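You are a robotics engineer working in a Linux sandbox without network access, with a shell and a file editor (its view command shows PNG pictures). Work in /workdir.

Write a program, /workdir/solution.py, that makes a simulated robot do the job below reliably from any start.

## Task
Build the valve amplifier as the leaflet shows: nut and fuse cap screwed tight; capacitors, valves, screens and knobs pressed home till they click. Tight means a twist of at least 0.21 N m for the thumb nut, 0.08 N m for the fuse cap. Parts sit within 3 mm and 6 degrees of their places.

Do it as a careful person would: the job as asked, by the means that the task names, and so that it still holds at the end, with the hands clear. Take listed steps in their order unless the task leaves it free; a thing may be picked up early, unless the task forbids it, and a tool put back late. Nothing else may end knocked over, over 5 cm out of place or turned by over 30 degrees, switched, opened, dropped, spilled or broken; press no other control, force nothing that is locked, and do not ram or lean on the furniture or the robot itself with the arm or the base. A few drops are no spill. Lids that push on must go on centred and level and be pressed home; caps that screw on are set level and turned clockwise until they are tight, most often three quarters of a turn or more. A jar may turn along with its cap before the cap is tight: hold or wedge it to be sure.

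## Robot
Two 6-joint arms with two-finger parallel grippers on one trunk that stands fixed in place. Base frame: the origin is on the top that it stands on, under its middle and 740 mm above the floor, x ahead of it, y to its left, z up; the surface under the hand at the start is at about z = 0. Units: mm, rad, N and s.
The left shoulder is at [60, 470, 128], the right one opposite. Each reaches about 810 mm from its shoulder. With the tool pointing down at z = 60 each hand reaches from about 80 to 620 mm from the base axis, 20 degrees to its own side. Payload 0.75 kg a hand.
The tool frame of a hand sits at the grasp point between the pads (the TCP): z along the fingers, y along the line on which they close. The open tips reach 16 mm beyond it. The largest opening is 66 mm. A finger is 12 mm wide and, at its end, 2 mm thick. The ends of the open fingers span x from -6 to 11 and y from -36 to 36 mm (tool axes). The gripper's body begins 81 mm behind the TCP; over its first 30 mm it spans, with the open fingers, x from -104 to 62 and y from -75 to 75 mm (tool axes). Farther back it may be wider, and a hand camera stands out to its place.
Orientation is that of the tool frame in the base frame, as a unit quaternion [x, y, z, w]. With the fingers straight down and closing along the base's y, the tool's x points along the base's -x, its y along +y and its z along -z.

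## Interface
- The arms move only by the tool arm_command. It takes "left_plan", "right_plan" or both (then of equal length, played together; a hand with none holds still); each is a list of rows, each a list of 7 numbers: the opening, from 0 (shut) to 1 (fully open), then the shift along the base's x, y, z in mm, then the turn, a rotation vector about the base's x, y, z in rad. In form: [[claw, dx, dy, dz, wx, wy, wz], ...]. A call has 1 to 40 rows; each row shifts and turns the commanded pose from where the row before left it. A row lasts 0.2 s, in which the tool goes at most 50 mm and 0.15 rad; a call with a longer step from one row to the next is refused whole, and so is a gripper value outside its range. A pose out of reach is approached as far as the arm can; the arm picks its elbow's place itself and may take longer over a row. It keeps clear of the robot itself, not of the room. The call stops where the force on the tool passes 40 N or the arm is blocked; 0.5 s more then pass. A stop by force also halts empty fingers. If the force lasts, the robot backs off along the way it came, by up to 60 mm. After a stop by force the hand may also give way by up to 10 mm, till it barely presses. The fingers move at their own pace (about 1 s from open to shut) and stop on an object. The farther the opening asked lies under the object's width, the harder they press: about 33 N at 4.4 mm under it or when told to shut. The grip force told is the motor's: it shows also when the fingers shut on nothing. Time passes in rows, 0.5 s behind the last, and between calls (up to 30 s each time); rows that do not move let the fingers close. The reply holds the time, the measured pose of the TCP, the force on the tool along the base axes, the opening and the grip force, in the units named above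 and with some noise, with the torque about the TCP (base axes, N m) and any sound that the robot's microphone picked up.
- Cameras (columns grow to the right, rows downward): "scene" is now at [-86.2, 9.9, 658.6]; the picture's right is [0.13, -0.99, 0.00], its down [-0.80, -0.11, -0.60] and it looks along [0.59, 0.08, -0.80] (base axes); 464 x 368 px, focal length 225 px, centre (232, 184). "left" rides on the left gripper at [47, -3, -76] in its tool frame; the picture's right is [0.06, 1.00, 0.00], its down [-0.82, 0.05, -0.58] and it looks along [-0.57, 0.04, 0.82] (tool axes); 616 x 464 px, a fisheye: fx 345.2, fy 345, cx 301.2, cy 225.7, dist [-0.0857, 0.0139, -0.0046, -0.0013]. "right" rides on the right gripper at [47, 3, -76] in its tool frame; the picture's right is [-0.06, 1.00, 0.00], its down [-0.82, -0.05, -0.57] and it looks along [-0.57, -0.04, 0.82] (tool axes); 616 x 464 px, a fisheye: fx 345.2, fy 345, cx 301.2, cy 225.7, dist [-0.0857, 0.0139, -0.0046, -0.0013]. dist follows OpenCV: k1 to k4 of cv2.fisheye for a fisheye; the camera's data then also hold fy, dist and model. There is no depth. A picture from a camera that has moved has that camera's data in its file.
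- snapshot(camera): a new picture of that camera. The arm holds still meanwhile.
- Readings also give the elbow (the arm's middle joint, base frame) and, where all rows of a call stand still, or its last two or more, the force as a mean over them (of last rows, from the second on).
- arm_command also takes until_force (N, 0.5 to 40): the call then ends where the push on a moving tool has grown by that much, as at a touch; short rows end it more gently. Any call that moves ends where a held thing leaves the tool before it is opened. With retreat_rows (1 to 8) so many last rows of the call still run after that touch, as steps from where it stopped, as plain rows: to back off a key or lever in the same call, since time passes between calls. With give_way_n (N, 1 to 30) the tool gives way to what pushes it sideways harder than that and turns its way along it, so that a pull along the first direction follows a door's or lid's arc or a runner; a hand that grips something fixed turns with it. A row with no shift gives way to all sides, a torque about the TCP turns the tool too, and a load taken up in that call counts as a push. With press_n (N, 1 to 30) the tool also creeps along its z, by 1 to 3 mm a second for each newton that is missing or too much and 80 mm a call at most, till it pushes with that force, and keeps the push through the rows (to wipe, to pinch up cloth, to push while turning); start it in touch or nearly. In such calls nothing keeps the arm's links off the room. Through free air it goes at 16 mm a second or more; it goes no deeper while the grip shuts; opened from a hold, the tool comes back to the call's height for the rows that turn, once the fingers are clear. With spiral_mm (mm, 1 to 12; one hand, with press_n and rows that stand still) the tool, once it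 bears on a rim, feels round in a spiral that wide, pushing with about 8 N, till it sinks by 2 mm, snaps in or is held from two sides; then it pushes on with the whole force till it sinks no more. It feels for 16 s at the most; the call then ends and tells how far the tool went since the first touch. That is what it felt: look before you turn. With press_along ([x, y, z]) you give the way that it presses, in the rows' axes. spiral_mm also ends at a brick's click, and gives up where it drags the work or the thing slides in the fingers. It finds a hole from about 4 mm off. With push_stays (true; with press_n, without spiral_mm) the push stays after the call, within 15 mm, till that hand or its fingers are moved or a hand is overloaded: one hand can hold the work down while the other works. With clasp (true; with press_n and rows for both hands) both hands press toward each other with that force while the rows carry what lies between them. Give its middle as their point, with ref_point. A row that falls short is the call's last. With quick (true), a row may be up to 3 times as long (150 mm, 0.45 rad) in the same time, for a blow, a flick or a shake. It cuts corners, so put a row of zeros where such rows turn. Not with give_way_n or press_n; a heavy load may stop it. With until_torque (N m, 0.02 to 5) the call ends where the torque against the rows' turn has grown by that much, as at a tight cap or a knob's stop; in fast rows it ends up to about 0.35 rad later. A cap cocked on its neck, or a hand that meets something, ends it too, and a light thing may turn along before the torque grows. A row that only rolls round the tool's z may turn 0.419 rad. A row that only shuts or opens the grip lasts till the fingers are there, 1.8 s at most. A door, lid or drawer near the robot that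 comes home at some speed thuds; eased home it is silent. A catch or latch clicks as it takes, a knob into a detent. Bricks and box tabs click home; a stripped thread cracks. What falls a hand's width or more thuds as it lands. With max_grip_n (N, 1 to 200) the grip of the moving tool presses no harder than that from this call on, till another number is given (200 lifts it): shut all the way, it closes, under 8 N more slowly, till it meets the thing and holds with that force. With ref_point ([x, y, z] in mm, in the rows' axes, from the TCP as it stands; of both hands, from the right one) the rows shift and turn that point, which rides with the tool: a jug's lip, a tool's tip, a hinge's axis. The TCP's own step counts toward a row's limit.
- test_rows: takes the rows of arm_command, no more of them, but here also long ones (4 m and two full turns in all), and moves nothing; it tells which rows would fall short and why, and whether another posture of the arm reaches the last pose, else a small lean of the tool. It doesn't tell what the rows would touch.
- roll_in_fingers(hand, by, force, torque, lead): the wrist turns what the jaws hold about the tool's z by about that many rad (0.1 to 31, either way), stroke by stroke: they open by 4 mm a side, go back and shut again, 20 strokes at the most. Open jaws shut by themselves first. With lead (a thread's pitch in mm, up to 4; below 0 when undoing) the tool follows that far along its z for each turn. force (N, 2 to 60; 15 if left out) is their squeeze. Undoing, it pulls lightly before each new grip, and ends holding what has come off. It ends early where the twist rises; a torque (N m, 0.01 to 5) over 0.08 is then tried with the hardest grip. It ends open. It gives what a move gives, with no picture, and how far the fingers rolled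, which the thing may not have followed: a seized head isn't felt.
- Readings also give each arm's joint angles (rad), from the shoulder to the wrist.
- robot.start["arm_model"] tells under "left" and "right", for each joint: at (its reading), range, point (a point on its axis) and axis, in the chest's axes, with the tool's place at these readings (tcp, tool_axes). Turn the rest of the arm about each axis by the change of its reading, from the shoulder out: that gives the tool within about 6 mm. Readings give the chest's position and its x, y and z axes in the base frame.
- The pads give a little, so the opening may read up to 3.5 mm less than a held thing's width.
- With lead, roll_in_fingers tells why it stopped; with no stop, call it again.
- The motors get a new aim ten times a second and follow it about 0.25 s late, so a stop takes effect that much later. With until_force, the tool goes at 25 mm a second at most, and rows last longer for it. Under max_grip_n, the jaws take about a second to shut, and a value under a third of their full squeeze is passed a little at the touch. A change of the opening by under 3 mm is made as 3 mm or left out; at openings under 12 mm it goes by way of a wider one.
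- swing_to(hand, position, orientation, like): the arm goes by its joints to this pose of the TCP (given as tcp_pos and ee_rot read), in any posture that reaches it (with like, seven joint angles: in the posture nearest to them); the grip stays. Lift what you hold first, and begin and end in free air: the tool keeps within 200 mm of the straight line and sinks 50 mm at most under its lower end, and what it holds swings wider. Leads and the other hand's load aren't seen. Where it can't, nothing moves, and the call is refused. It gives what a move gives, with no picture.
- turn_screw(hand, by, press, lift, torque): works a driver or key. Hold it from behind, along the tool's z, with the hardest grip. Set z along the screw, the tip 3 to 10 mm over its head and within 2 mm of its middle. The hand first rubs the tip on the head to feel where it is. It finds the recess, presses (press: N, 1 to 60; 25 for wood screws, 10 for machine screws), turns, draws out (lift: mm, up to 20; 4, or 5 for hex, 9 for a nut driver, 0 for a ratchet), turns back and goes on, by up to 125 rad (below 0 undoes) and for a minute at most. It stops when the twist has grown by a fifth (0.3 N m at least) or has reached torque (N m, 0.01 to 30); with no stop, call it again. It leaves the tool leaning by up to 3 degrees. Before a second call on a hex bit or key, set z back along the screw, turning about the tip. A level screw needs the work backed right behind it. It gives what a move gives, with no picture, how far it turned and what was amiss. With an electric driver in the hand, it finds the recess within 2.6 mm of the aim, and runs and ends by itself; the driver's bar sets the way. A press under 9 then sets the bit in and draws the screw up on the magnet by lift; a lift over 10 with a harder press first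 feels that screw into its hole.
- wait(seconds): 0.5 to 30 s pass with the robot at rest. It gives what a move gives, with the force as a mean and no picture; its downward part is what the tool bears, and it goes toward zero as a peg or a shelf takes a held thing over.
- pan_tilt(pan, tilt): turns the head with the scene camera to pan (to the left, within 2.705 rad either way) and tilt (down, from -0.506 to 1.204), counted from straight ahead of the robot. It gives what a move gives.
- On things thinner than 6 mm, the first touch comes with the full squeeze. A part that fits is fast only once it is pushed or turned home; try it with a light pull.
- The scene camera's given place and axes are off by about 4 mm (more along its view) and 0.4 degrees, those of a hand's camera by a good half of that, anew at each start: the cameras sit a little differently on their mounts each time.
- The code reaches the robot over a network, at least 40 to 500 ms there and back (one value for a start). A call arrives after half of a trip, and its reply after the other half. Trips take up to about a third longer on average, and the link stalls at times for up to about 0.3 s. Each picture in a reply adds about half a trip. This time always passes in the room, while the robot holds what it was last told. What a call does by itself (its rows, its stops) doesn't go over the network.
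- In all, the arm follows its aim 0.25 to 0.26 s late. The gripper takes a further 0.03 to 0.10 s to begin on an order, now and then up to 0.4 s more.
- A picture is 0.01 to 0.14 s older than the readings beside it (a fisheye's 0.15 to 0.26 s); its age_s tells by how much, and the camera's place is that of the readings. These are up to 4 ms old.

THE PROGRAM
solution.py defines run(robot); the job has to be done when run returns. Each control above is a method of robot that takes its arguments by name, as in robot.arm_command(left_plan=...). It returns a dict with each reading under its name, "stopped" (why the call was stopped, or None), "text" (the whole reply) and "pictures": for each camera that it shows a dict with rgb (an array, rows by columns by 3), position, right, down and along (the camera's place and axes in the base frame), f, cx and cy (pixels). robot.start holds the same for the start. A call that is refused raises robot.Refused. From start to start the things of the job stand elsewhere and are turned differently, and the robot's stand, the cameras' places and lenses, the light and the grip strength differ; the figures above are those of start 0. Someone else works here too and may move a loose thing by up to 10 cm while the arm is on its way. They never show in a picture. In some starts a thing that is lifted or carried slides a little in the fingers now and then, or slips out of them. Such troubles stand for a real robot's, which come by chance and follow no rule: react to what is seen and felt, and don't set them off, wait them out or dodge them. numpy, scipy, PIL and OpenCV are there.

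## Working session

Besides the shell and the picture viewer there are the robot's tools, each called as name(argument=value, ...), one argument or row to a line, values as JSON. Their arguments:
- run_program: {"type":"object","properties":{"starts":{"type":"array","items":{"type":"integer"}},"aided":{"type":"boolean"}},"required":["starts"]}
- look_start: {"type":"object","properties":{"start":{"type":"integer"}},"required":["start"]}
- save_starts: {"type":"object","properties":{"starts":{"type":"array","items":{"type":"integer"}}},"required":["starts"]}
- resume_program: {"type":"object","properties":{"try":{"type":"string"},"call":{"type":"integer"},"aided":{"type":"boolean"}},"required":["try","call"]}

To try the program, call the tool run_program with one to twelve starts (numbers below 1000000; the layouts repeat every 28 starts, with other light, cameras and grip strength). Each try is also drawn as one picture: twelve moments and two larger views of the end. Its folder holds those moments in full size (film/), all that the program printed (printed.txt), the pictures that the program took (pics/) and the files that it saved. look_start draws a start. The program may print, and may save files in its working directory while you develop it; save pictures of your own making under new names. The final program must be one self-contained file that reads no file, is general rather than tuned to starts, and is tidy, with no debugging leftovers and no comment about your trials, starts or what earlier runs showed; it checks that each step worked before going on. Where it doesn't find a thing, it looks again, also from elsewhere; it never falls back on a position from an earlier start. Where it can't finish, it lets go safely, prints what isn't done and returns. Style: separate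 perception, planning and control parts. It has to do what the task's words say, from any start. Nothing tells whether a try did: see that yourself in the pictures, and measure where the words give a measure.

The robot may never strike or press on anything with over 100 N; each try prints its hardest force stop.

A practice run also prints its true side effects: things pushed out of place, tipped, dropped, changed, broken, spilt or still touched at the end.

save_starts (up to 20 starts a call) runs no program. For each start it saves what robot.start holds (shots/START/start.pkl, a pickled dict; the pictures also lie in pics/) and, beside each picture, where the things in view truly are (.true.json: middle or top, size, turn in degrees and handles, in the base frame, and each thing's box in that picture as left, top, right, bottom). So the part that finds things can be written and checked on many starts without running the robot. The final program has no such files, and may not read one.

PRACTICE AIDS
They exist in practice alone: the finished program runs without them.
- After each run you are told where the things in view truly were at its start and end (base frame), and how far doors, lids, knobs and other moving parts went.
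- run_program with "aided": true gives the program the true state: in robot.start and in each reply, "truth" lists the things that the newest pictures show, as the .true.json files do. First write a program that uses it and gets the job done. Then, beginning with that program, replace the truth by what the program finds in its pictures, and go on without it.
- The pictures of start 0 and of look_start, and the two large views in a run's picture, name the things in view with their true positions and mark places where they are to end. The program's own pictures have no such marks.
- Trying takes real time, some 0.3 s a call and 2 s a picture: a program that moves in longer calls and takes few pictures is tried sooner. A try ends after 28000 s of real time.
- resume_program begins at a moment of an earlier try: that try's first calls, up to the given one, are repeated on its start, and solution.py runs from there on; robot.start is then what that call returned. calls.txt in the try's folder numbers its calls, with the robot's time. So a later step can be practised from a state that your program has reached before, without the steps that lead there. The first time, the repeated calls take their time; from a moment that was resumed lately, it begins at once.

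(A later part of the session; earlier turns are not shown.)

```bash
cd /workdir; cat runs/007_start0/printed.txt | cut -c1-260
```

```text
   [4] arm_command None ['left_mean force: [-4.32, 5.27, -3.63]', 'right_mean force: [3.72, 1.29, 1.72]']
left 0.8954081632653061
   [6] arm_command None ['left_mean force: [0.35, -0.64, 3.24]', 'right_mean force: [3.14, 1.1, 1.28]']
left 0.8787878787878788
   [8] arm_command None ['left_mean force: [-6.24, 5.99, -2.68]', 'right_mean force: [2.2, 0.89, 0.75]']
left 0.9693251533742331
   [10] arm_command None ['left_mean force: [4.18, -5.45, 0.69]', 'right_mean force: [2.1, 0.86, 0.58]']
left 0.9003115264797508
   [12] arm_command None ['left_mean force: [-5.06, 6.69, -2.11]', 'right_mean force: [2.06, 0.92, 0.68]']
left 0.9137055837563451
   [15] arm_command None ['left_mean force: [5.77, -2.01, 2.18]', 'right_mean force: [1.64, 0.56, 0.25]']
[ 0.59 -1.55 -3.59 -0.    0.    0.  ]
   [17] arm_command None ['left_mean force: [5.08, -1.58, 1.89]', 'right_mean force: [-4.53, -5.9, -3.56]']
right 0.9347181008902077
   [19] arm_command None ['left_mean force: [4.0, -1.38, 1.35]', 'right_mean force: [0.62, 0.96, 3.36]']
right 0.8218623481781376
   [21] arm_command None ['left_mean force: [3.33, -1.41, 0.74]', 'right_mean force: [-6.38, -7.15, -2.5]']
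right 0.9844961240310077
   [23] arm_command None ['left_mean force: [2.65, -1.0, 0.64]', 'right_mean force: [4.65, 6.37, 0.52]']
right 0.8689655172413793
   [25] arm_command None ['left_mean force: [2.34, -0.73, 0.5]', 'right_mean force: [-5.32, -8.07, -2.19]']
right 0.9568965517241379
   [28] arm_command None ['left_mean force: [2.14, -0.91, 0.42]', 'right_mean force: [5.68, 1.62, 2.17]']
[ 2.31 -0.15 -2.59  0.    0.    0.  ]
[array([349.39,  49.83,  -1.56])] [array([-1.4 , -0.05, -0.53,  2.65,  1.47, -2.23]), array([ 0.86,  0.44, -0.8 , -2.36, -0.01, -0.03])]
   [31] arm_command None ['left_mean force: [1.0, -0.19, 3.04]', 'right_mean force: [4.51, 1.36, 1.39]']
   [33] arm_command None ['left_mean force: [0.67, -1.29, 3.04]', 'right_mean force: [4.08, 1.19, 0.7]']
   [35] arm_command None ['left_mean force: [0.06, -0.26, 2.49]', 'right_mean force: [2.96, 1.07, 0.49]']
   [38] arm_command None ['left_mean force: [0.67, 0.03, 2.57]', 'right_mean force: [2.41, 0.55, 0.09]']
   [40] arm_command None ['left_mean force: [0.97, -0.69, 3.23]', 'right_mean force: [1.65, 0.42, 0.04]']
   [42] arm_command None ['left_mean force: [0.8, 0.29, 2.78]', 'right_mean force: [1.65, 0.82, 0.06]']
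   [45] arm_command None ['left_mean force: [0.93, -0.36, 2.73]', 'right_mean force: [2.52, 0.56, 1.03]']
   [47] arm_command None ['left_mean force: [0.88, -0.49, 2.33]', 'right_mean force: [2.17, 0.52, 0.4]']
   [49] arm_command None ['left_mean force: [0.91, -0.1, 2.83]', 'right_mean force: [1.23, 0.26, 0.39]']
   [52] arm_command None ['left_mean force: [0.48, -0.56, 2.9]', 'right_mean force: [1.12, 0.43, 0.33]']
   [54] arm_command None ["left hand out of reach, approached as far as the arm can: row 15 (row 15: the arm would meet the robot's body; short by 4.0 mm and 0.0 rad)"]
   [56] arm_command None ["left hand out of reach, approached as far as the arm can: row 24 (row 24: the arm would meet the robot's body; short by 9.0 mm and 0.0 rad)"]
   [59] arm_command None ['left_mean force: [0.75, 0.01, 2.66]', 'right_mean force: [0.93, 0.55, 0.1]']
   [61] arm_command None ["left hand out of reach, approached as far as the arm can: row 15 (row 15: the arm would meet the robot's body; short by 13.0 mm and 0.0 rad)"]
   [63] arm_command None ["left hand out of reach, approached as far as the arm can: row 23 (row 23: the arm would meet the robot's body; short by 13.0 mm and 0.0 rad)"]
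   [66] arm_command None ['left_mean force: [0.97, -0.27, 3.19]', 'right_mean force: [0.27, 0.08, 0.12]']
   [68] arm_command None ['left_mean force: [0.66, -0.44, 2.65]', 'right_mean force: [0.33, 0.24, 0.12]']
   [70] arm_command None ['left_mean force: [0.93, 0.12, 2.47]', 'right_mean force: [0.43, 0.53, -0.17]']
   [73] arm_command None ['left_mean force: [0.75, 0.35, 2.97]', 'right_mean force: [0.56, 0.15, -0.04]']
   [75] arm_command None ['left_mean force: [0.91, -0.61, 3.01]', 'right_mean force: [0.22, 0.2, -0.13]']
   [77] arm_command None ['left_mean force: [0.99, 0.34, 2.92]', 'right_mean force: [0.36, 0.07, 0.27]']
   [80] arm_command None ['left_mean force: [-0.29, -0.53, -3.74]', 'right_mean force: [0.36, 0.22, 2.94]']
   [82] arm_command None ['left_mean force: [0.02, -0.04, -2.75]', 'right_mean force: [0.91, 0.34, 3.35]']
   [84] arm_command None ['left_mean force: [1.05, 0.06, -1.66]', 'right_mean force: [0.21, 0.31, 2.51]']
   [87] arm_command None ['left_mean force: [0.86, 0.1, -1.53]', 'right_mean force: [0.27, 0.36, 2.84]']
   [89] arm_command None ['left_mean force: [0.91, 0.3, -0.92]', 'right_mean force: [0.69, 0.05, 2.65]']
   [91] arm_command None ['left_mean force: [0.91, 0.46, -1.03]', 'right_mean force: [0.2, 0.79, 3.08]']
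   [94] arm_command None ['left_mean force: [1.02, 0.51, -0.82]', 'right_mean force: [0.13, 0.47, 2.62]']
   [96] arm_command None ['left_mean force: [0.82, 0.02, -0.37]', 'right_mean force: [-0.22, -0.14, 2.52]']
   [98] arm_command None ['left_mean force: [0.6, 0.27, -0.41]', 'right_mean force: [0.62, 0.77, 2.71]']
   [101] arm_command None ['left_mean force: [0.5, 0.25, -0.23]', 'right_mean force: [0.38, 0.2, 2.82]']
   [103] arm_command None ['left_mean force: [0.41, 0.24, -0.44]', 'right_mean force: [0.86, 0.27, 2.65]']
   [105] arm_command None ['left_mean force: [0.46, 0.49, -0.41]', 'right_mean force: [0.04, 1.22, 2.59]']
   [108] arm_command None ['left_mean force: [0.47, 0.01, -0.05]', 'right_mean force: [0.22, 0.57, 2.99]']
   [110] arm_command None ['left_mean force: [0.22, -0.05, -0.31]', 'right_mean force: [0.66, 0.36, 2.51]']
   [112] arm_command None ['left_mean force: [0.49, 0.13, 0.0]', 'right_mean force: [-0.4, 0.88, 2.49]']
   [115] arm_command None ['left_mean force: [0.18, 0.3, -0.26]', 'right_mean force: [0.69, 0.04, 2.98]']
   [117] arm_command None ['left_mean force: [0.2, -0.03, -0.17]', 'right_mean force: [1.11, 0.28, 2.53]']
   [119] arm_command None ['left_mean force: [0.21, -0.11, -0.27]', 'right_mean force: [0.71, 0.77, 2.84]']
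   [124] arm_command None ['left_mean force: [0.81, 0.06, -2.7]', 'right_mean force: [-3.99, -6.93, -3.36]']
   [125] arm_command None ['left_mean force: [1.07, 0.2, -2.23]', 'right_mean force: [-4.55, -8.26, -3.72]']
   [126] arm_command None ['left_mean force: [-1.98, 1.27, 0.81]', 'right_mean force: [-3.45, -6.4, -2.62]']
   [128] arm_command None ['left_mean force: [-1.53, 1.97, 0.62]', 'right_mean force: [-4.06, -7.29, -3.1]']
   [129] arm_command None ['left_mean force: [-1.8, 1.92, 0.99]', 'right_mean force: [-4.82, -8.22, -3.91]']
settle [ 0.2  2.4 -4.9] [-0.33 -0.53 -0.25] [1.  2.2 3.4]
settle [ 1.31  0.78 -0.42] [ 0.13  0.13 -0.27] [-0.8 -2.3  1.4]
settle [ 1.63 -0.19  0.64] [-0.07 -0.21 -0.05] [-1.4 -3.6  1. ]
settle [-0.17  0.36  0.97] [0.21 0.16 0.35] [-2.3 -4.3  0.8]
settle [-0.36 -0.14  0.47] [ 0.1   0.2  -0.05] [-2.7 -7.6 -1.1]
down [-0.51 -2.42 -4.08] [-0.42 -0.   -0.07] [0.  0.2 3.9]
down [ 0.03 -1.88 -4.36] [-0.27 -0.07 -0.12] [-0.1  0.2  3.4]
down [-0.47 -2.43 -4.36] [-0.34 -0.09 -0.22] [0.3 0.9 2.9]
down [-0.47 -2.09 -3.66] [-0.56 -0.   -0.21] [-0.7  0.4  2.5]
step [-1.29 -1.53  0.  ] [-0.58 -1.29 -2.01]
step [-0.26  1.98  0.  ] [-0.1 -0.  -0.1]
step [1.93 0.51 0.  ] [-0.21 -0.   -0.71]
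step [1.99 0.21 0.  ] [ 1.68  0.7  -0.5 ]
step [ 0.8  -1.83  0.  ] [ 0.93 -0.11 -0.1 ]
step [ 1.72 -1.02  0.  ] [ 2.12 -1.01  0.1 ]
settle [-2.31  0.02 -4.02] [-0.22 -0.06  0.13] [1.  1.2 3.6]
settle [-0.85  0.29  2.1 ] [-0.18 -0.09  0.07] [1.1 1.8 2.9]
settle [ 0.56 -0.54  2.49] [-0.08 -0.15  0.08] [1.3 2.6 0.6]
settle [1.09 1.67 2.34] [ 0.64 -0.01 -0.1 ] [-4.7 -7.6 -2.8]
settle [ 0.44 -0.13  0.04] [ 0.21  0.07 -0.08] [-4.5 -6.2 -3.1]
down [-0.14 -2.05 -4.15] [-0.48  0.39 -0.07] [2.3 2.3 2.4]
down [-0.11 -2.32 -5.95] [-0.53  0.42 -0.07] [-0.1  0.9  3.3]
down [-0.01 -1.78 -5.05] [-0.34  0.29 -0.07] [-0.9 -1.6  1.6]
down [-0.24 -1.83 -5.96] [-0.54  0.42 -0.19] [1.  1.7 3.2]
step [-1.55 -1.26  0.  ] [-1.27 -1.69 -3.12]
step [-0.23 -1.99  0.  ] [-1.06 -1.79 -3.61]
step [-1.92 -0.56  0.  ] [-0.97 -1.2  -2.12]
step [ 1.85 -0.76  0.  ] [ 0.1  0.1 -0.1]
step [ 0.83 -1.82  0.  ] [ 0.8  -1.11 -0.83]
step [2.   0.03 0.  ] [ 1.01 -1.    0.11]
settle [ -2.49  -1.28 -13.99] [-1.35  0.84  0.14] [ 0.8 -0.5  3.7]
settle [-0.56  0.84  1.12] [ 0.09 -0.27  0.15] [0.2 0.2 2.9]
settle [0.05 0.44 1.54] [ 0.14 -0.31  0.03] [2.7 1.2 3. ]
settle [ 0.74 -0.23  2.  ] [0.24 0.02 0.07] [3.1 2.8 0.3]
settle [ 0.94 -0.03  1.91] [ 0.34 -0.05  0.07] [ 2.5  2.2 -2.7]
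down [ 0.19 -1.08 -2.8 ] [-0.08  0.26 -0.33] [2.8 3.7 1.8]
down [ 0.7  -0.54 -5.  ] [-0.31  0.44 -0.5 ] [0.1 1.8 2.7]
down [ 0.84 -0.62 -5.79] [-0.49  0.58 -0.62] [-0.1  0.6  3.8]
down [ 0.38 -1.13 -6.27] [-0.5   0.58 -0.63] [0.  0.3 2.9]
step [ 1.27 -1.54  0.  ] [ 1.02 -1.41 -0.89]
step [1.96 0.42 0.  ] [ 0.91 -1.02 -1.32]
step [-0.23 -1.99  0.  ] [ 1.22 -1.51 -0.48]
step [0.9  1.79 0.  ] [-0.1  -0.01 -0.1 ]
step [ 1.33 -1.5   0.  ] [ 1.31 -0.65 -0.62]
step [-1.93 -0.53  0.  ] [0. 0. 0.]
   [184] arm_command stopped in row 2 (right hand): the force on the tool passed its limit at 47 N (the readings are from after the stop); the commanded pose is now the measured one ['stops so far: 1, the hardest at 47 N', 'stopped in row 2 (right hand): the f
touch [218.78 -62.08  41.86] [-3.5 -7.2 30.2] [-1.  -1.9  0.7]
   [185] arm_command None ['left_mean force: [-0.09, 0.48, 0.17]', 'right_mean force: [-1.01, -1.39, -0.15]', 'stops so far: 1, the hardest at 47 N']
  after [218.78 -62.08  41.86] [-1.4 -0.6 -1.3]
   [186] arm_command None ['left_mean force: [-0.48, 0.22, -0.04]', 'right_mean force: [0.4, 1.39, -4.19]', 'stops so far: 1, the hardest at 47 N']
  up [-1.15 -2.68 20.  ]
   [187] arm_command None ['stops so far: 1, the hardest at 47 N']
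   [188] arm_command stopped in row 9 (right hand): the force on the tool changed by as much as was asked; the commanded pose now lies on the row's line, as far along as the tool got ['stops so far: 1, the hardest at 47 N', "stopped in row 9 (right hand): the 
touch [ 246.06 -330.38    2.07] [0.6 0.1 4.3] [-1.8 -0.7 -0.8]
   [189] arm_command None ['left_mean force: [-0.18, -0.09, 0.01]', 'right_mean force: [-0.61, 0.01, 0.59]', 'stops so far: 1, the hardest at 47 N']
  after [ 246.06 -330.38    2.07] [0.9 1.  0.5]
   [190] arm_command None ['left_mean force: [-0.05, 0.18, 0.07]', 'right_mean force: [0.05, 0.49, -4.96]', 'stops so far: 1, the hardest at 47 N']
  up [-3.16 -2.83 27.12]
   [191] arm_command None ['stops so far: 1, the hardest at 47 N']
   [192] arm_command stopped in row 8 (left hand): the force on the tool changed by as much as was asked; the commanded pose now lies on the row's line, as far along as the tool got ['stops so far: 1, the hardest at 47 N', "stopped in row 8 (left hand): the fo
touch [201.29 222.12   1.17] [ 0.5 -0.4  2.8] [-1.2  1.  -1.5]
   [193] arm_command None ['left_mean force: [-0.73, 0.38, -1.12]', 'right_mean force: [1.11, 1.62, -0.73]', 'stops so far: 1, the hardest at 47 N']
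  after [200.52 223.02   1.41] [ 0.   0.5 -1.6]
   [194] arm_command None ['left_mean force: [-0.27, 0.46, -4.84]', 'right_mean force: [0.98, 1.42, -1.19]', 'stops so far: 1, the hardest at 47 N']
  up [-1.02  3.83 25.16]
   [195] arm_command None ['stops so far: 1, the hardest at 47 N']
   [196] arm_command stopped in row 7 (left hand): the force on the tool changed by as much as was asked; the commanded pose now lies on the row's line, as far along as the tool got ['stops so far: 1, the hardest at 47 N', "stopped in row 7 (left hand): the fo
touch [445.46 468.91   3.79] [-0.4  0.1  3.5] [-0.9  0.2  0.1]
   [197] arm_command None ['left_mean force: [-0.76, 0.26, 1.18]', 'right_mean force: [-0.41, 0.31, -0.65]', 'stops so far: 1, the hardest at 47 N']
  after [444.74 468.82   3.74] [0.6 0.1 1.3]
   [198] arm_command None ['left_mean force: [0.3, 0.37, -4.73]', 'right_mean force: [-0.34, 0.47, -0.65]', 'stops so far: 1, the hardest at 47 N']
  up [-3.82 -1.11 22.14]
```

```bash
cd /workdir; ls dev dev/src runs; wc -l dev/src/*.py dev/*.py
```

```text
dev:
P2.pkl
P3a.pkl
P3b.pkl
V0.pkl
V1.pkl
V2.pkl
an1.py
an2.py
an3.py
an4.py
an5.py
an6.py
an7.py
build.py
dbg.py
e1.py
e_cal.py
exp_base.py
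fing.pkl
fing.py
fit2.py
fitmodel.py
kin0.py
lib.py
sfm.py
src
t1.py
tools.py

dev/src:
00_head.py
05_kit.py
10_geometry.py
20_pictures.py
22_chassis.py
40_hand.py

runs:
002_start1
004_start0
005_start0
005_start4
005_start8
006_start0
006_start11
006_start4
006_start8
007_start0
    7 dev/src/00_head.py
   19 dev/src/05_kit.py
  130 dev/src/10_geometry.py
  150 dev/src/20_pictures.py
  219 dev/src/22_chassis.py
   96 dev/src/40_hand.py
   31 dev/an1.py
   41 dev/an2.py
   37 dev/an3.py
   18 dev/an4.py
   22 dev/an5.py
   20 dev/an6.py
   19 dev/an7.py
    7 dev/build.py
   16 dev/dbg.py
   39 dev/e1.py
   20 dev/e_cal.py
   30 dev/exp_base.py
   63 dev/fing.py
   24 dev/fit2.py
  123 dev/fitmodel.py
   25 dev/kin0.py
   11 dev/lib.py
   29 dev/sfm.py
   20 dev/t1.py
   24 dev/tools.py
 1240 total
```

```bash
cd /workdir/dev; cat src/00_head.py src/05_kit.py src/10_geometry.py src/20_pictures.py
```

```text
"""Builds the valve amplifier as its leaflet shows."""
import math
from dataclasses import dataclass, field

import cv2
import numpy as np
from scipy.spatial.transform import Rotation


# =====================================================================================================
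# The kit and the hands (mm). The chassis frame has x from V1 to V6, y towards the back, z up from the table.
# =====================================================================================================

DECK = 42.0
DECK_HALF = (160.0, 100.0)
RIM = 9.0
BOLT, PAD_RADIUS = (-108.0, 60.0), 30.5
VALVE_RINGS = {"V1": (-134.0, -6.0, 12.0, 14.9), "V2": (-80.0, -6.0, 9.4, 12.0), "V3": (-28.0, -6.0, 9.4, 12.0),
               "V4": (24.0, -6.0, 9.4, 12.0), "V5": (79.0, -6.0, 13.9, 16.9), "V6": (135.0, -6.0, 13.9, 16.9)}
CLIP_RINGS = {"C1": (-20.0, 62.0, 16.5), "C2": (45.0, 62.0, 16.5)}
DIALS, DIAL_RADIUS = {"GAIN": (-70.0, -66.0), "TONE": (0.0, -66.0), "LEVEL": (70.0, -66.0)}, 17.0

SIDES = ("left", "right")
MAX_GAP = 66.0
CAMERA_MOUNTS = {"left": ((-28.10, -26.45, 83.60), (47.0, -2.8, -75.75)),
                 "right": ((-26.88, -28.53, 90.17), (47.0, 2.8, -75.75))}


# =====================================================================================================
# Geometry
# =====================================================================================================

UP = np.array([0.0, 0.0, 1.0])


def unit(v):
    return v / np.maximum(np.linalg.norm(v, axis=-1, keepdims=True), 1e-12)


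def heading(angle):
    return np.array([math.cos(angle), math.sin(angle), 0.0])


def rotation(vector):
    return cv2.Rodrigues(np.asarray(vector, float))[0]


def rotation_vector(matrix):
    return Rotation.from_matrix(matrix).as_rotvec()


def turn_between(a, b):
    """The rotation vector that takes the unit vector a to the unit vector b."""
    axis = np.cross(a, b)
    return unit(axis) * math.atan2(np.linalg.norm(axis), a @ b)


def pose(rot=None, place=(0, 0, 0)):
    result = np.eye(4)
    if rot is not None:
        result[:3, :3] = rot
    result[:3, 3] = place
    return result


def inverse(frame):
    return pose(frame[:3, :3].T, -frame[:3, :3].T @ frame[:3, 3])


def carry(frame, points):
    return np.asarray(points, float) @ frame[:3, :3].T + frame[:3, 3]


def nudged(frame, step):
    """The frame shifted by step[:3] and turned about its own origin by step[3:], both in the outer axes."""
    return pose(rotation(step[3:]) @ frame[:3, :3], frame[:3, 3] + step[:3])


def shifted(frame, shift):
    return pose(frame[:3, :3], frame[:3, 3] + shift)


def step_between(start, end):
    return np.r_[end[:3, 3] - start[:3, 3], rotation_vector(end[:3, :3] @ start[:3, :3].T)]


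def square_to(axis):
    """Two unit vectors at right angles to the axis and to each other."""
    first = unit(np.cross(axis, [1.0, 0, 0] if abs(axis[2]) > 0.7 else UP))
    return first, np.cross(axis, first)


def hand_turn(azimuth, lean=0.0):
    """Tool axes with the fingers down, the camera's side towards the azimuth, the tips leant that way."""
    side = heading(azimuth)
    x = side * math.cos(lean) + UP * math.sin(lean)
    z = side * math.sin(lean) - UP * math.cos(lean)
    return np.column_stack([x, np.cross(z, x), z])


class Kinematics:
    """An arm of ideal build: its six joint angles and its tool pose."""

    UPPER_ARM = (59.55, 300.0)
    FOREARM = 300.0
    HAND = 199.7
    LOW = np.array([-3.05, -1.81, 0.035, -3.05, -1.83, -3.05])
    HIGH = np.array([3.05, 1.22, 3.10, 3.05, 2.199, 3.05])
    FLANGE = np.array([[0, 0, 1.0], [0, 1, 0], [-1, 0, 0]])

    def __init__(self, side):
        self.sign = 1 if side == "left" else -1
        self.shoulder = np.array([60.0, 470.0 * self.sign, 128.0])

    def chain(self, q):
        """The tool pose, with a point on each joint's axis and the axes."""
        s = self.sign
        axes = np.array([[0, 0, -s], [0, 1, 0], [0, 1, 0], [-s, 0, 0], [0, 1, 0], [-s, 0, 0]], float)
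        links = ([0, 0, 0], [self.UPPER_ARM[0], 0, self.UPPER_ARM[1]], [self.FOREARM, 0, 0],
                 [0, 0, 0], [0, 0, 0], [self.HAND, 0, 0])
        rot, place, points = np.eye(3), self.shoulder, np.zeros((6, 3))
        for i, angle in enumerate(q - np.array([0, 0, math.pi / 2, 0, 0, 0])):
            turn = rotation(axes[i] * angle)
            points[i], axes[i] = place, rot @ axes[i]
            rot = rot @ turn
            place = place + rot @ links[i]
        return pose(rot @ self.FLANGE, place), points, axes

    def forward(self, q):
        return self.chain(q)[0]

    def solve(self, tool):
        """The joint angles for a tool pose, elbow up and wrist unflipped; None where it is too far."""
        wrist = tool[:3, 3] - self.HAND * tool[:3, 2] - self.shoulder
        upper, span = math.hypot(*self.UPPER_ARM), np.linalg.norm(wrist)
        if not 100 < span < upper + self.FOREARM:
            return None
        bend = math.atan2(*self.UPPER_ARM)
        azimuth = math.atan2(wrist[1], wrist[0])
        at_shoulder = math.acos((upper ** 2 + span ** 2 - self.FOREARM ** 2) / (2 * upper * span))
        at_elbow = math.acos((upper ** 2 + self.FOREARM ** 2 - span ** 2) / (2 * upper * self.FOREARM))
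        q2 = math.atan2(math.hypot(wrist[0], wrist[1]), wrist[2]) - at_shoulder - bend
        q3 = math.pi - at_elbow + bend
        m = (rotation(UP * azimuth) @ rotation([0, q2 + q3 - math.pi / 2, 0])).T @ tool[:3, :3] @ self.FLANGE.T
        roll, pitch, spin = math.atan2(m[1, 0], -m[2, 0]), math.acos(np.clip(m[0, 0], -1, 1)), math.atan2(m[0, 1], m[0, 2])
        return np.array([-self.sign * azimuth, q2, q3, -self.sign * roll, pitch, -self.sign * spin])

    def weight_torques(self, tool, points, axes):
        """What the links' weight asks of each joint, in N m."""
        masses = ((0.3 * points[1] + 0.7 * points[2], 0.79, 2), (0.6 * points[2] + 0.4 * points[4], 0.74, 3),
                  (0.55 * points[4] + 0.45 * tool[:3, 3], 0.75, 6))
        torques = np.zeros(6)
        for place, mass, joints in masses:
            arm = (place - points[:joints]) * 9.81e-3 * mass
            torques[:joints] += axes[:joints, 1] * arm[:, 0] - axes[:joints, 0] * arm[:, 1]
        return torques


# =====================================================================================================
# Perception: pictures
# =====================================================================================================

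FINGER_EDGES = np.array([[[9.0, 3.4, 13.5], [16.0, 17.6, -21.0]],       # front; y counts from the gripping face
                         [[7.0, -0.1, 15.7], [0.5, -0.1, 15.8]],        # tip
                         [[-2.5, 0.2, 12.3], [-22.0, 5.35, -45.0]]])    # back
FINGER_OUTLINE = np.array([[8.6, -0.1, 15.7], [-1.3, -0.1, 15.8], [-12.8, 2.9, -18.0], [-24.3, 5.9, -51.7],
                           [-30.0, 3.0, -80.0], [10.0, 45.0, -80.0], [30.0, 36.0, -51.0], [29.5, 20.0, -49.5],
                           [16.0, 17.6, -21.0], [8.6, 2.5, 15.7]])


class Picture:
    """A camera's picture, with the camera's pose in the base frame as well as it is known."""

    def __init__(self, data, place):
        self.rgb = np.ascontiguousarray(data["rgb"], np.uint8)
        self.place = place
        self.focal = np.array([data["f"], data.get("fy", data["f"])], float)
        self.centre = np.array([data["cx"], data["cy"]], float)
        self.lens = np.array(data["dist"], float) if data.get("model") == "fisheye" else None
        self.smooth = cv2.GaussianBlur(self.rgb.astype(np.float32), (0, 0), 0.8) + 8
        self.blocked = np.zeros(self.rgb.shape[:2], np.uint8)
        if self.lens is not None:
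            self.blocked[:] = 1
            cv2.circle(self.blocked, tuple(self.centre.astype(int)), int(0.885 * self.focal[0]), 0, -1)

    @property
    def eye(self):
        return self.place[:3, 3]

    def bent(self, angle):
        a, k = angle * angle, self.lens
        return angle * (1 + a * (k[0] + a * (k[1] + a * (k[2] + a * k[3]))))

    def pixels(self, local):
        """Where points given in the camera's axes show."""
        if self.lens is None:
            return local[..., :2] / np.maximum(local[..., 2:], 1e-3) * self.focal + self.centre
        off = np.hypot(local[..., 0], local[..., 1]) + 1e-9
        angle = np.arctan2(off, local[..., 2])
        radius = self.bent(np.minimum(angle, 1.2)) + np.maximum(angle - 1.2, 0)
        return local[..., :2] * (radius / off)[..., None] * self.focal + self.centre

    def project(self, points, place=None):
        place = self.place if place is None else place
        return self.pixels((points - place[:3, 3]) @ place[:3, :3])

    def rays(self, pixels):
        flat = (np.asarray(pixels, float) - self.centre) / self.focal
        if self.lens is None:
            return unit(np.concatenate([flat, np.ones_like(flat[..., :1])], -1)) @ self.place[:3, :3].T
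        radius = np.linalg.norm(flat, axis=-1, keepdims=True) + 1e-12
        angles = np.linspace(0, 1.25, 500)
        angle = np.interp(radius, self.bent(angles), angles)
        return np.concatenate([flat * np.sin(angle) / radius, np.cos(angle)], -1) @ self.place[:3, :3].T

    def on_level(self, pixels, height):
        """The points at that height which the pixels show."""
        rays = self.rays(pixels)
        return self.eye + rays * (height - self.eye[2]) / np.minimum(rays[..., 2:], -0.02)

    def sees(self, points, blocked=None):
        return sample(self.blocked if blocked is None else blocked, self.project(points), 1) == 0

    def block_fingers(self, tool, gap):
        for side in (-1, 1):
            ring = (FINGER_OUTLINE + [0, gap / 2, 0]) * [1, side, 1]
            dense = np.concatenate([np.linspace(a, b, 6) for a, b in zip(ring, np.roll(ring, -1, 0))])
            outline = np.round(self.project(carry(tool, dense))).astype(np.int32)
            cv2.fillPoly(self.blocked, [outline], 1)
            cv2.polylines(self.blocked, [outline], True, 1, 5)


def sample(image, pixels, outside=0):
    """The image's values at pixel positions of any shape."""
    flat = np.asarray(pixels, np.float32).reshape(-1, 2)
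    count = len(flat)
    rows = np.zeros((count // 1024 + 1, 1024, 2), np.float32)
    rows.reshape(-1, 2)[:count] = flat
    kind = cv2.INTER_NEAREST if image.dtype == np.uint8 else cv2.INTER_LINEAR
    values = cv2.remap(image, rows, None, kind, borderValue=(outside,) * 4)
    return values.reshape((-1,) + image.shape[2:])[:count].reshape(pixels.shape[:-1] + image.shape[2:])


class Scan:
    """Short lines across the edges that a model predicts, on which the real edges are looked for."""

    STEP = 0.25

    def __init__(self, pixels, along, towards, reach, blocked):
        across = unit(np.stack([-along[:, 1], along[:, 0]], 1))
        self.across = across * np.where((across * towards).sum(1) < 0, -1, 1)[:, None]
        self.pixels = pixels
        self.offsets = np.arange(-reach, reach + 0.01, self.STEP)
        self.free = sample(blocked, self.line(0), 1) == 0

    def line(self, shift):
        return self.pixels[:, None] + (self.offsets + shift)[None, :, None] * self.across[:, None]

    def rise(self, image, width=0.75):
        return sample(image, self.line(width)) - sample(image, self.line(-width))

    def ridge(self, image):
        return sample(image, self.line(0)) - (sample(image, self.line(-2)) + sample(image, self.line(2))) / 2

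    def peaks(self, response, least):
        """The best place on each line, and whether it is a clear peak in free view."""
        best = np.where(self.free, response, -np.inf).argmax(1)
        rows, inner = np.arange(len(best)), np.clip(best, 1, len(self.offsets) - 2)
        good = (best == inner) & (response[rows, best] > least) & self.free[rows, inner - 1] & self.free[rows, inner + 1]
        return self.pixels + self.offsets[best][:, None] * self.across, good


def robust_fit(misses, start, spread, tolerance, rounds=4):
    """Minimises misses(x), in pixels and with outliers, near x = 0; returns x and the data's information."""
    x = np.array(start, float)
    for _ in range(rounds):
        miss = misses(x)
        slopes = np.array([(misses(x + d) - miss) / d.sum() for d in np.diag(np.minimum(spread, 1) * 1e-3)])
        weighted = slopes / (1 + (miss / tolerance) ** 2) / tolerance ** 2
        information = weighted @ slopes.T
        x -= np.linalg.solve(information + np.diag(spread ** -2.0), weighted @ miss + x / spread ** 2)
    return x, information


def camera_seat(pictures, mount):
    """Where a hand's camera truly sits, from the outline of the open fingers in several of its pictures."""
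    stack = np.array([p.smooth.max(-1) / np.median(p.smooth.max(-1)) for p in pictures])
    image, picture = stack.mean(0).astype(np.float32), pictures[0]
    points, along, outward = [], [], []
    for side in (-1, 1):
        for (a, b), out in zip(FINGER_EDGES, ([1, 0, 0], [0, -1, 0], [0, -1, 0])):
            count = 8 if np.linalg.norm(b - a) < 10 else 16
            points += list((np.linspace(a, b, count) + [0, MAX_GAP / 2, 0]) * [1, side, 1])
            along += [unit(b - a) * [1, side, 1]] * count
            outward += [np.array(out) * [1, side, 1]] * count
    points, along, outward = np.array(points), np.array(along), np.array(outward)
    shift, spread = np.zeros(6), np.array([2.0] * 3 + [0.002] * 3)
    for reach in (26, 14, 7, 4, 2):
        place = nudged(mount, shift)
        pixels = picture.project(points, place)
        scan = Scan(pixels, picture.project(points + 0.1 * along, place) - pixels,
                    picture.project(points + 0.1 * outward, place) - pixels, reach, np.zeros_like(picture.blocked))
        found, good = scan.peaks(scan.rise(image), 0.03)
        shift, _ = robust_fit(lambda x: ((picture.project(points, nudged(mount, x)) - found) * scan.across).sum(1)[good],
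                              shift, spread, max(0.5, reach / 4))
    return nudged(mount, shift) if good.mean() > 0.5 else None
```

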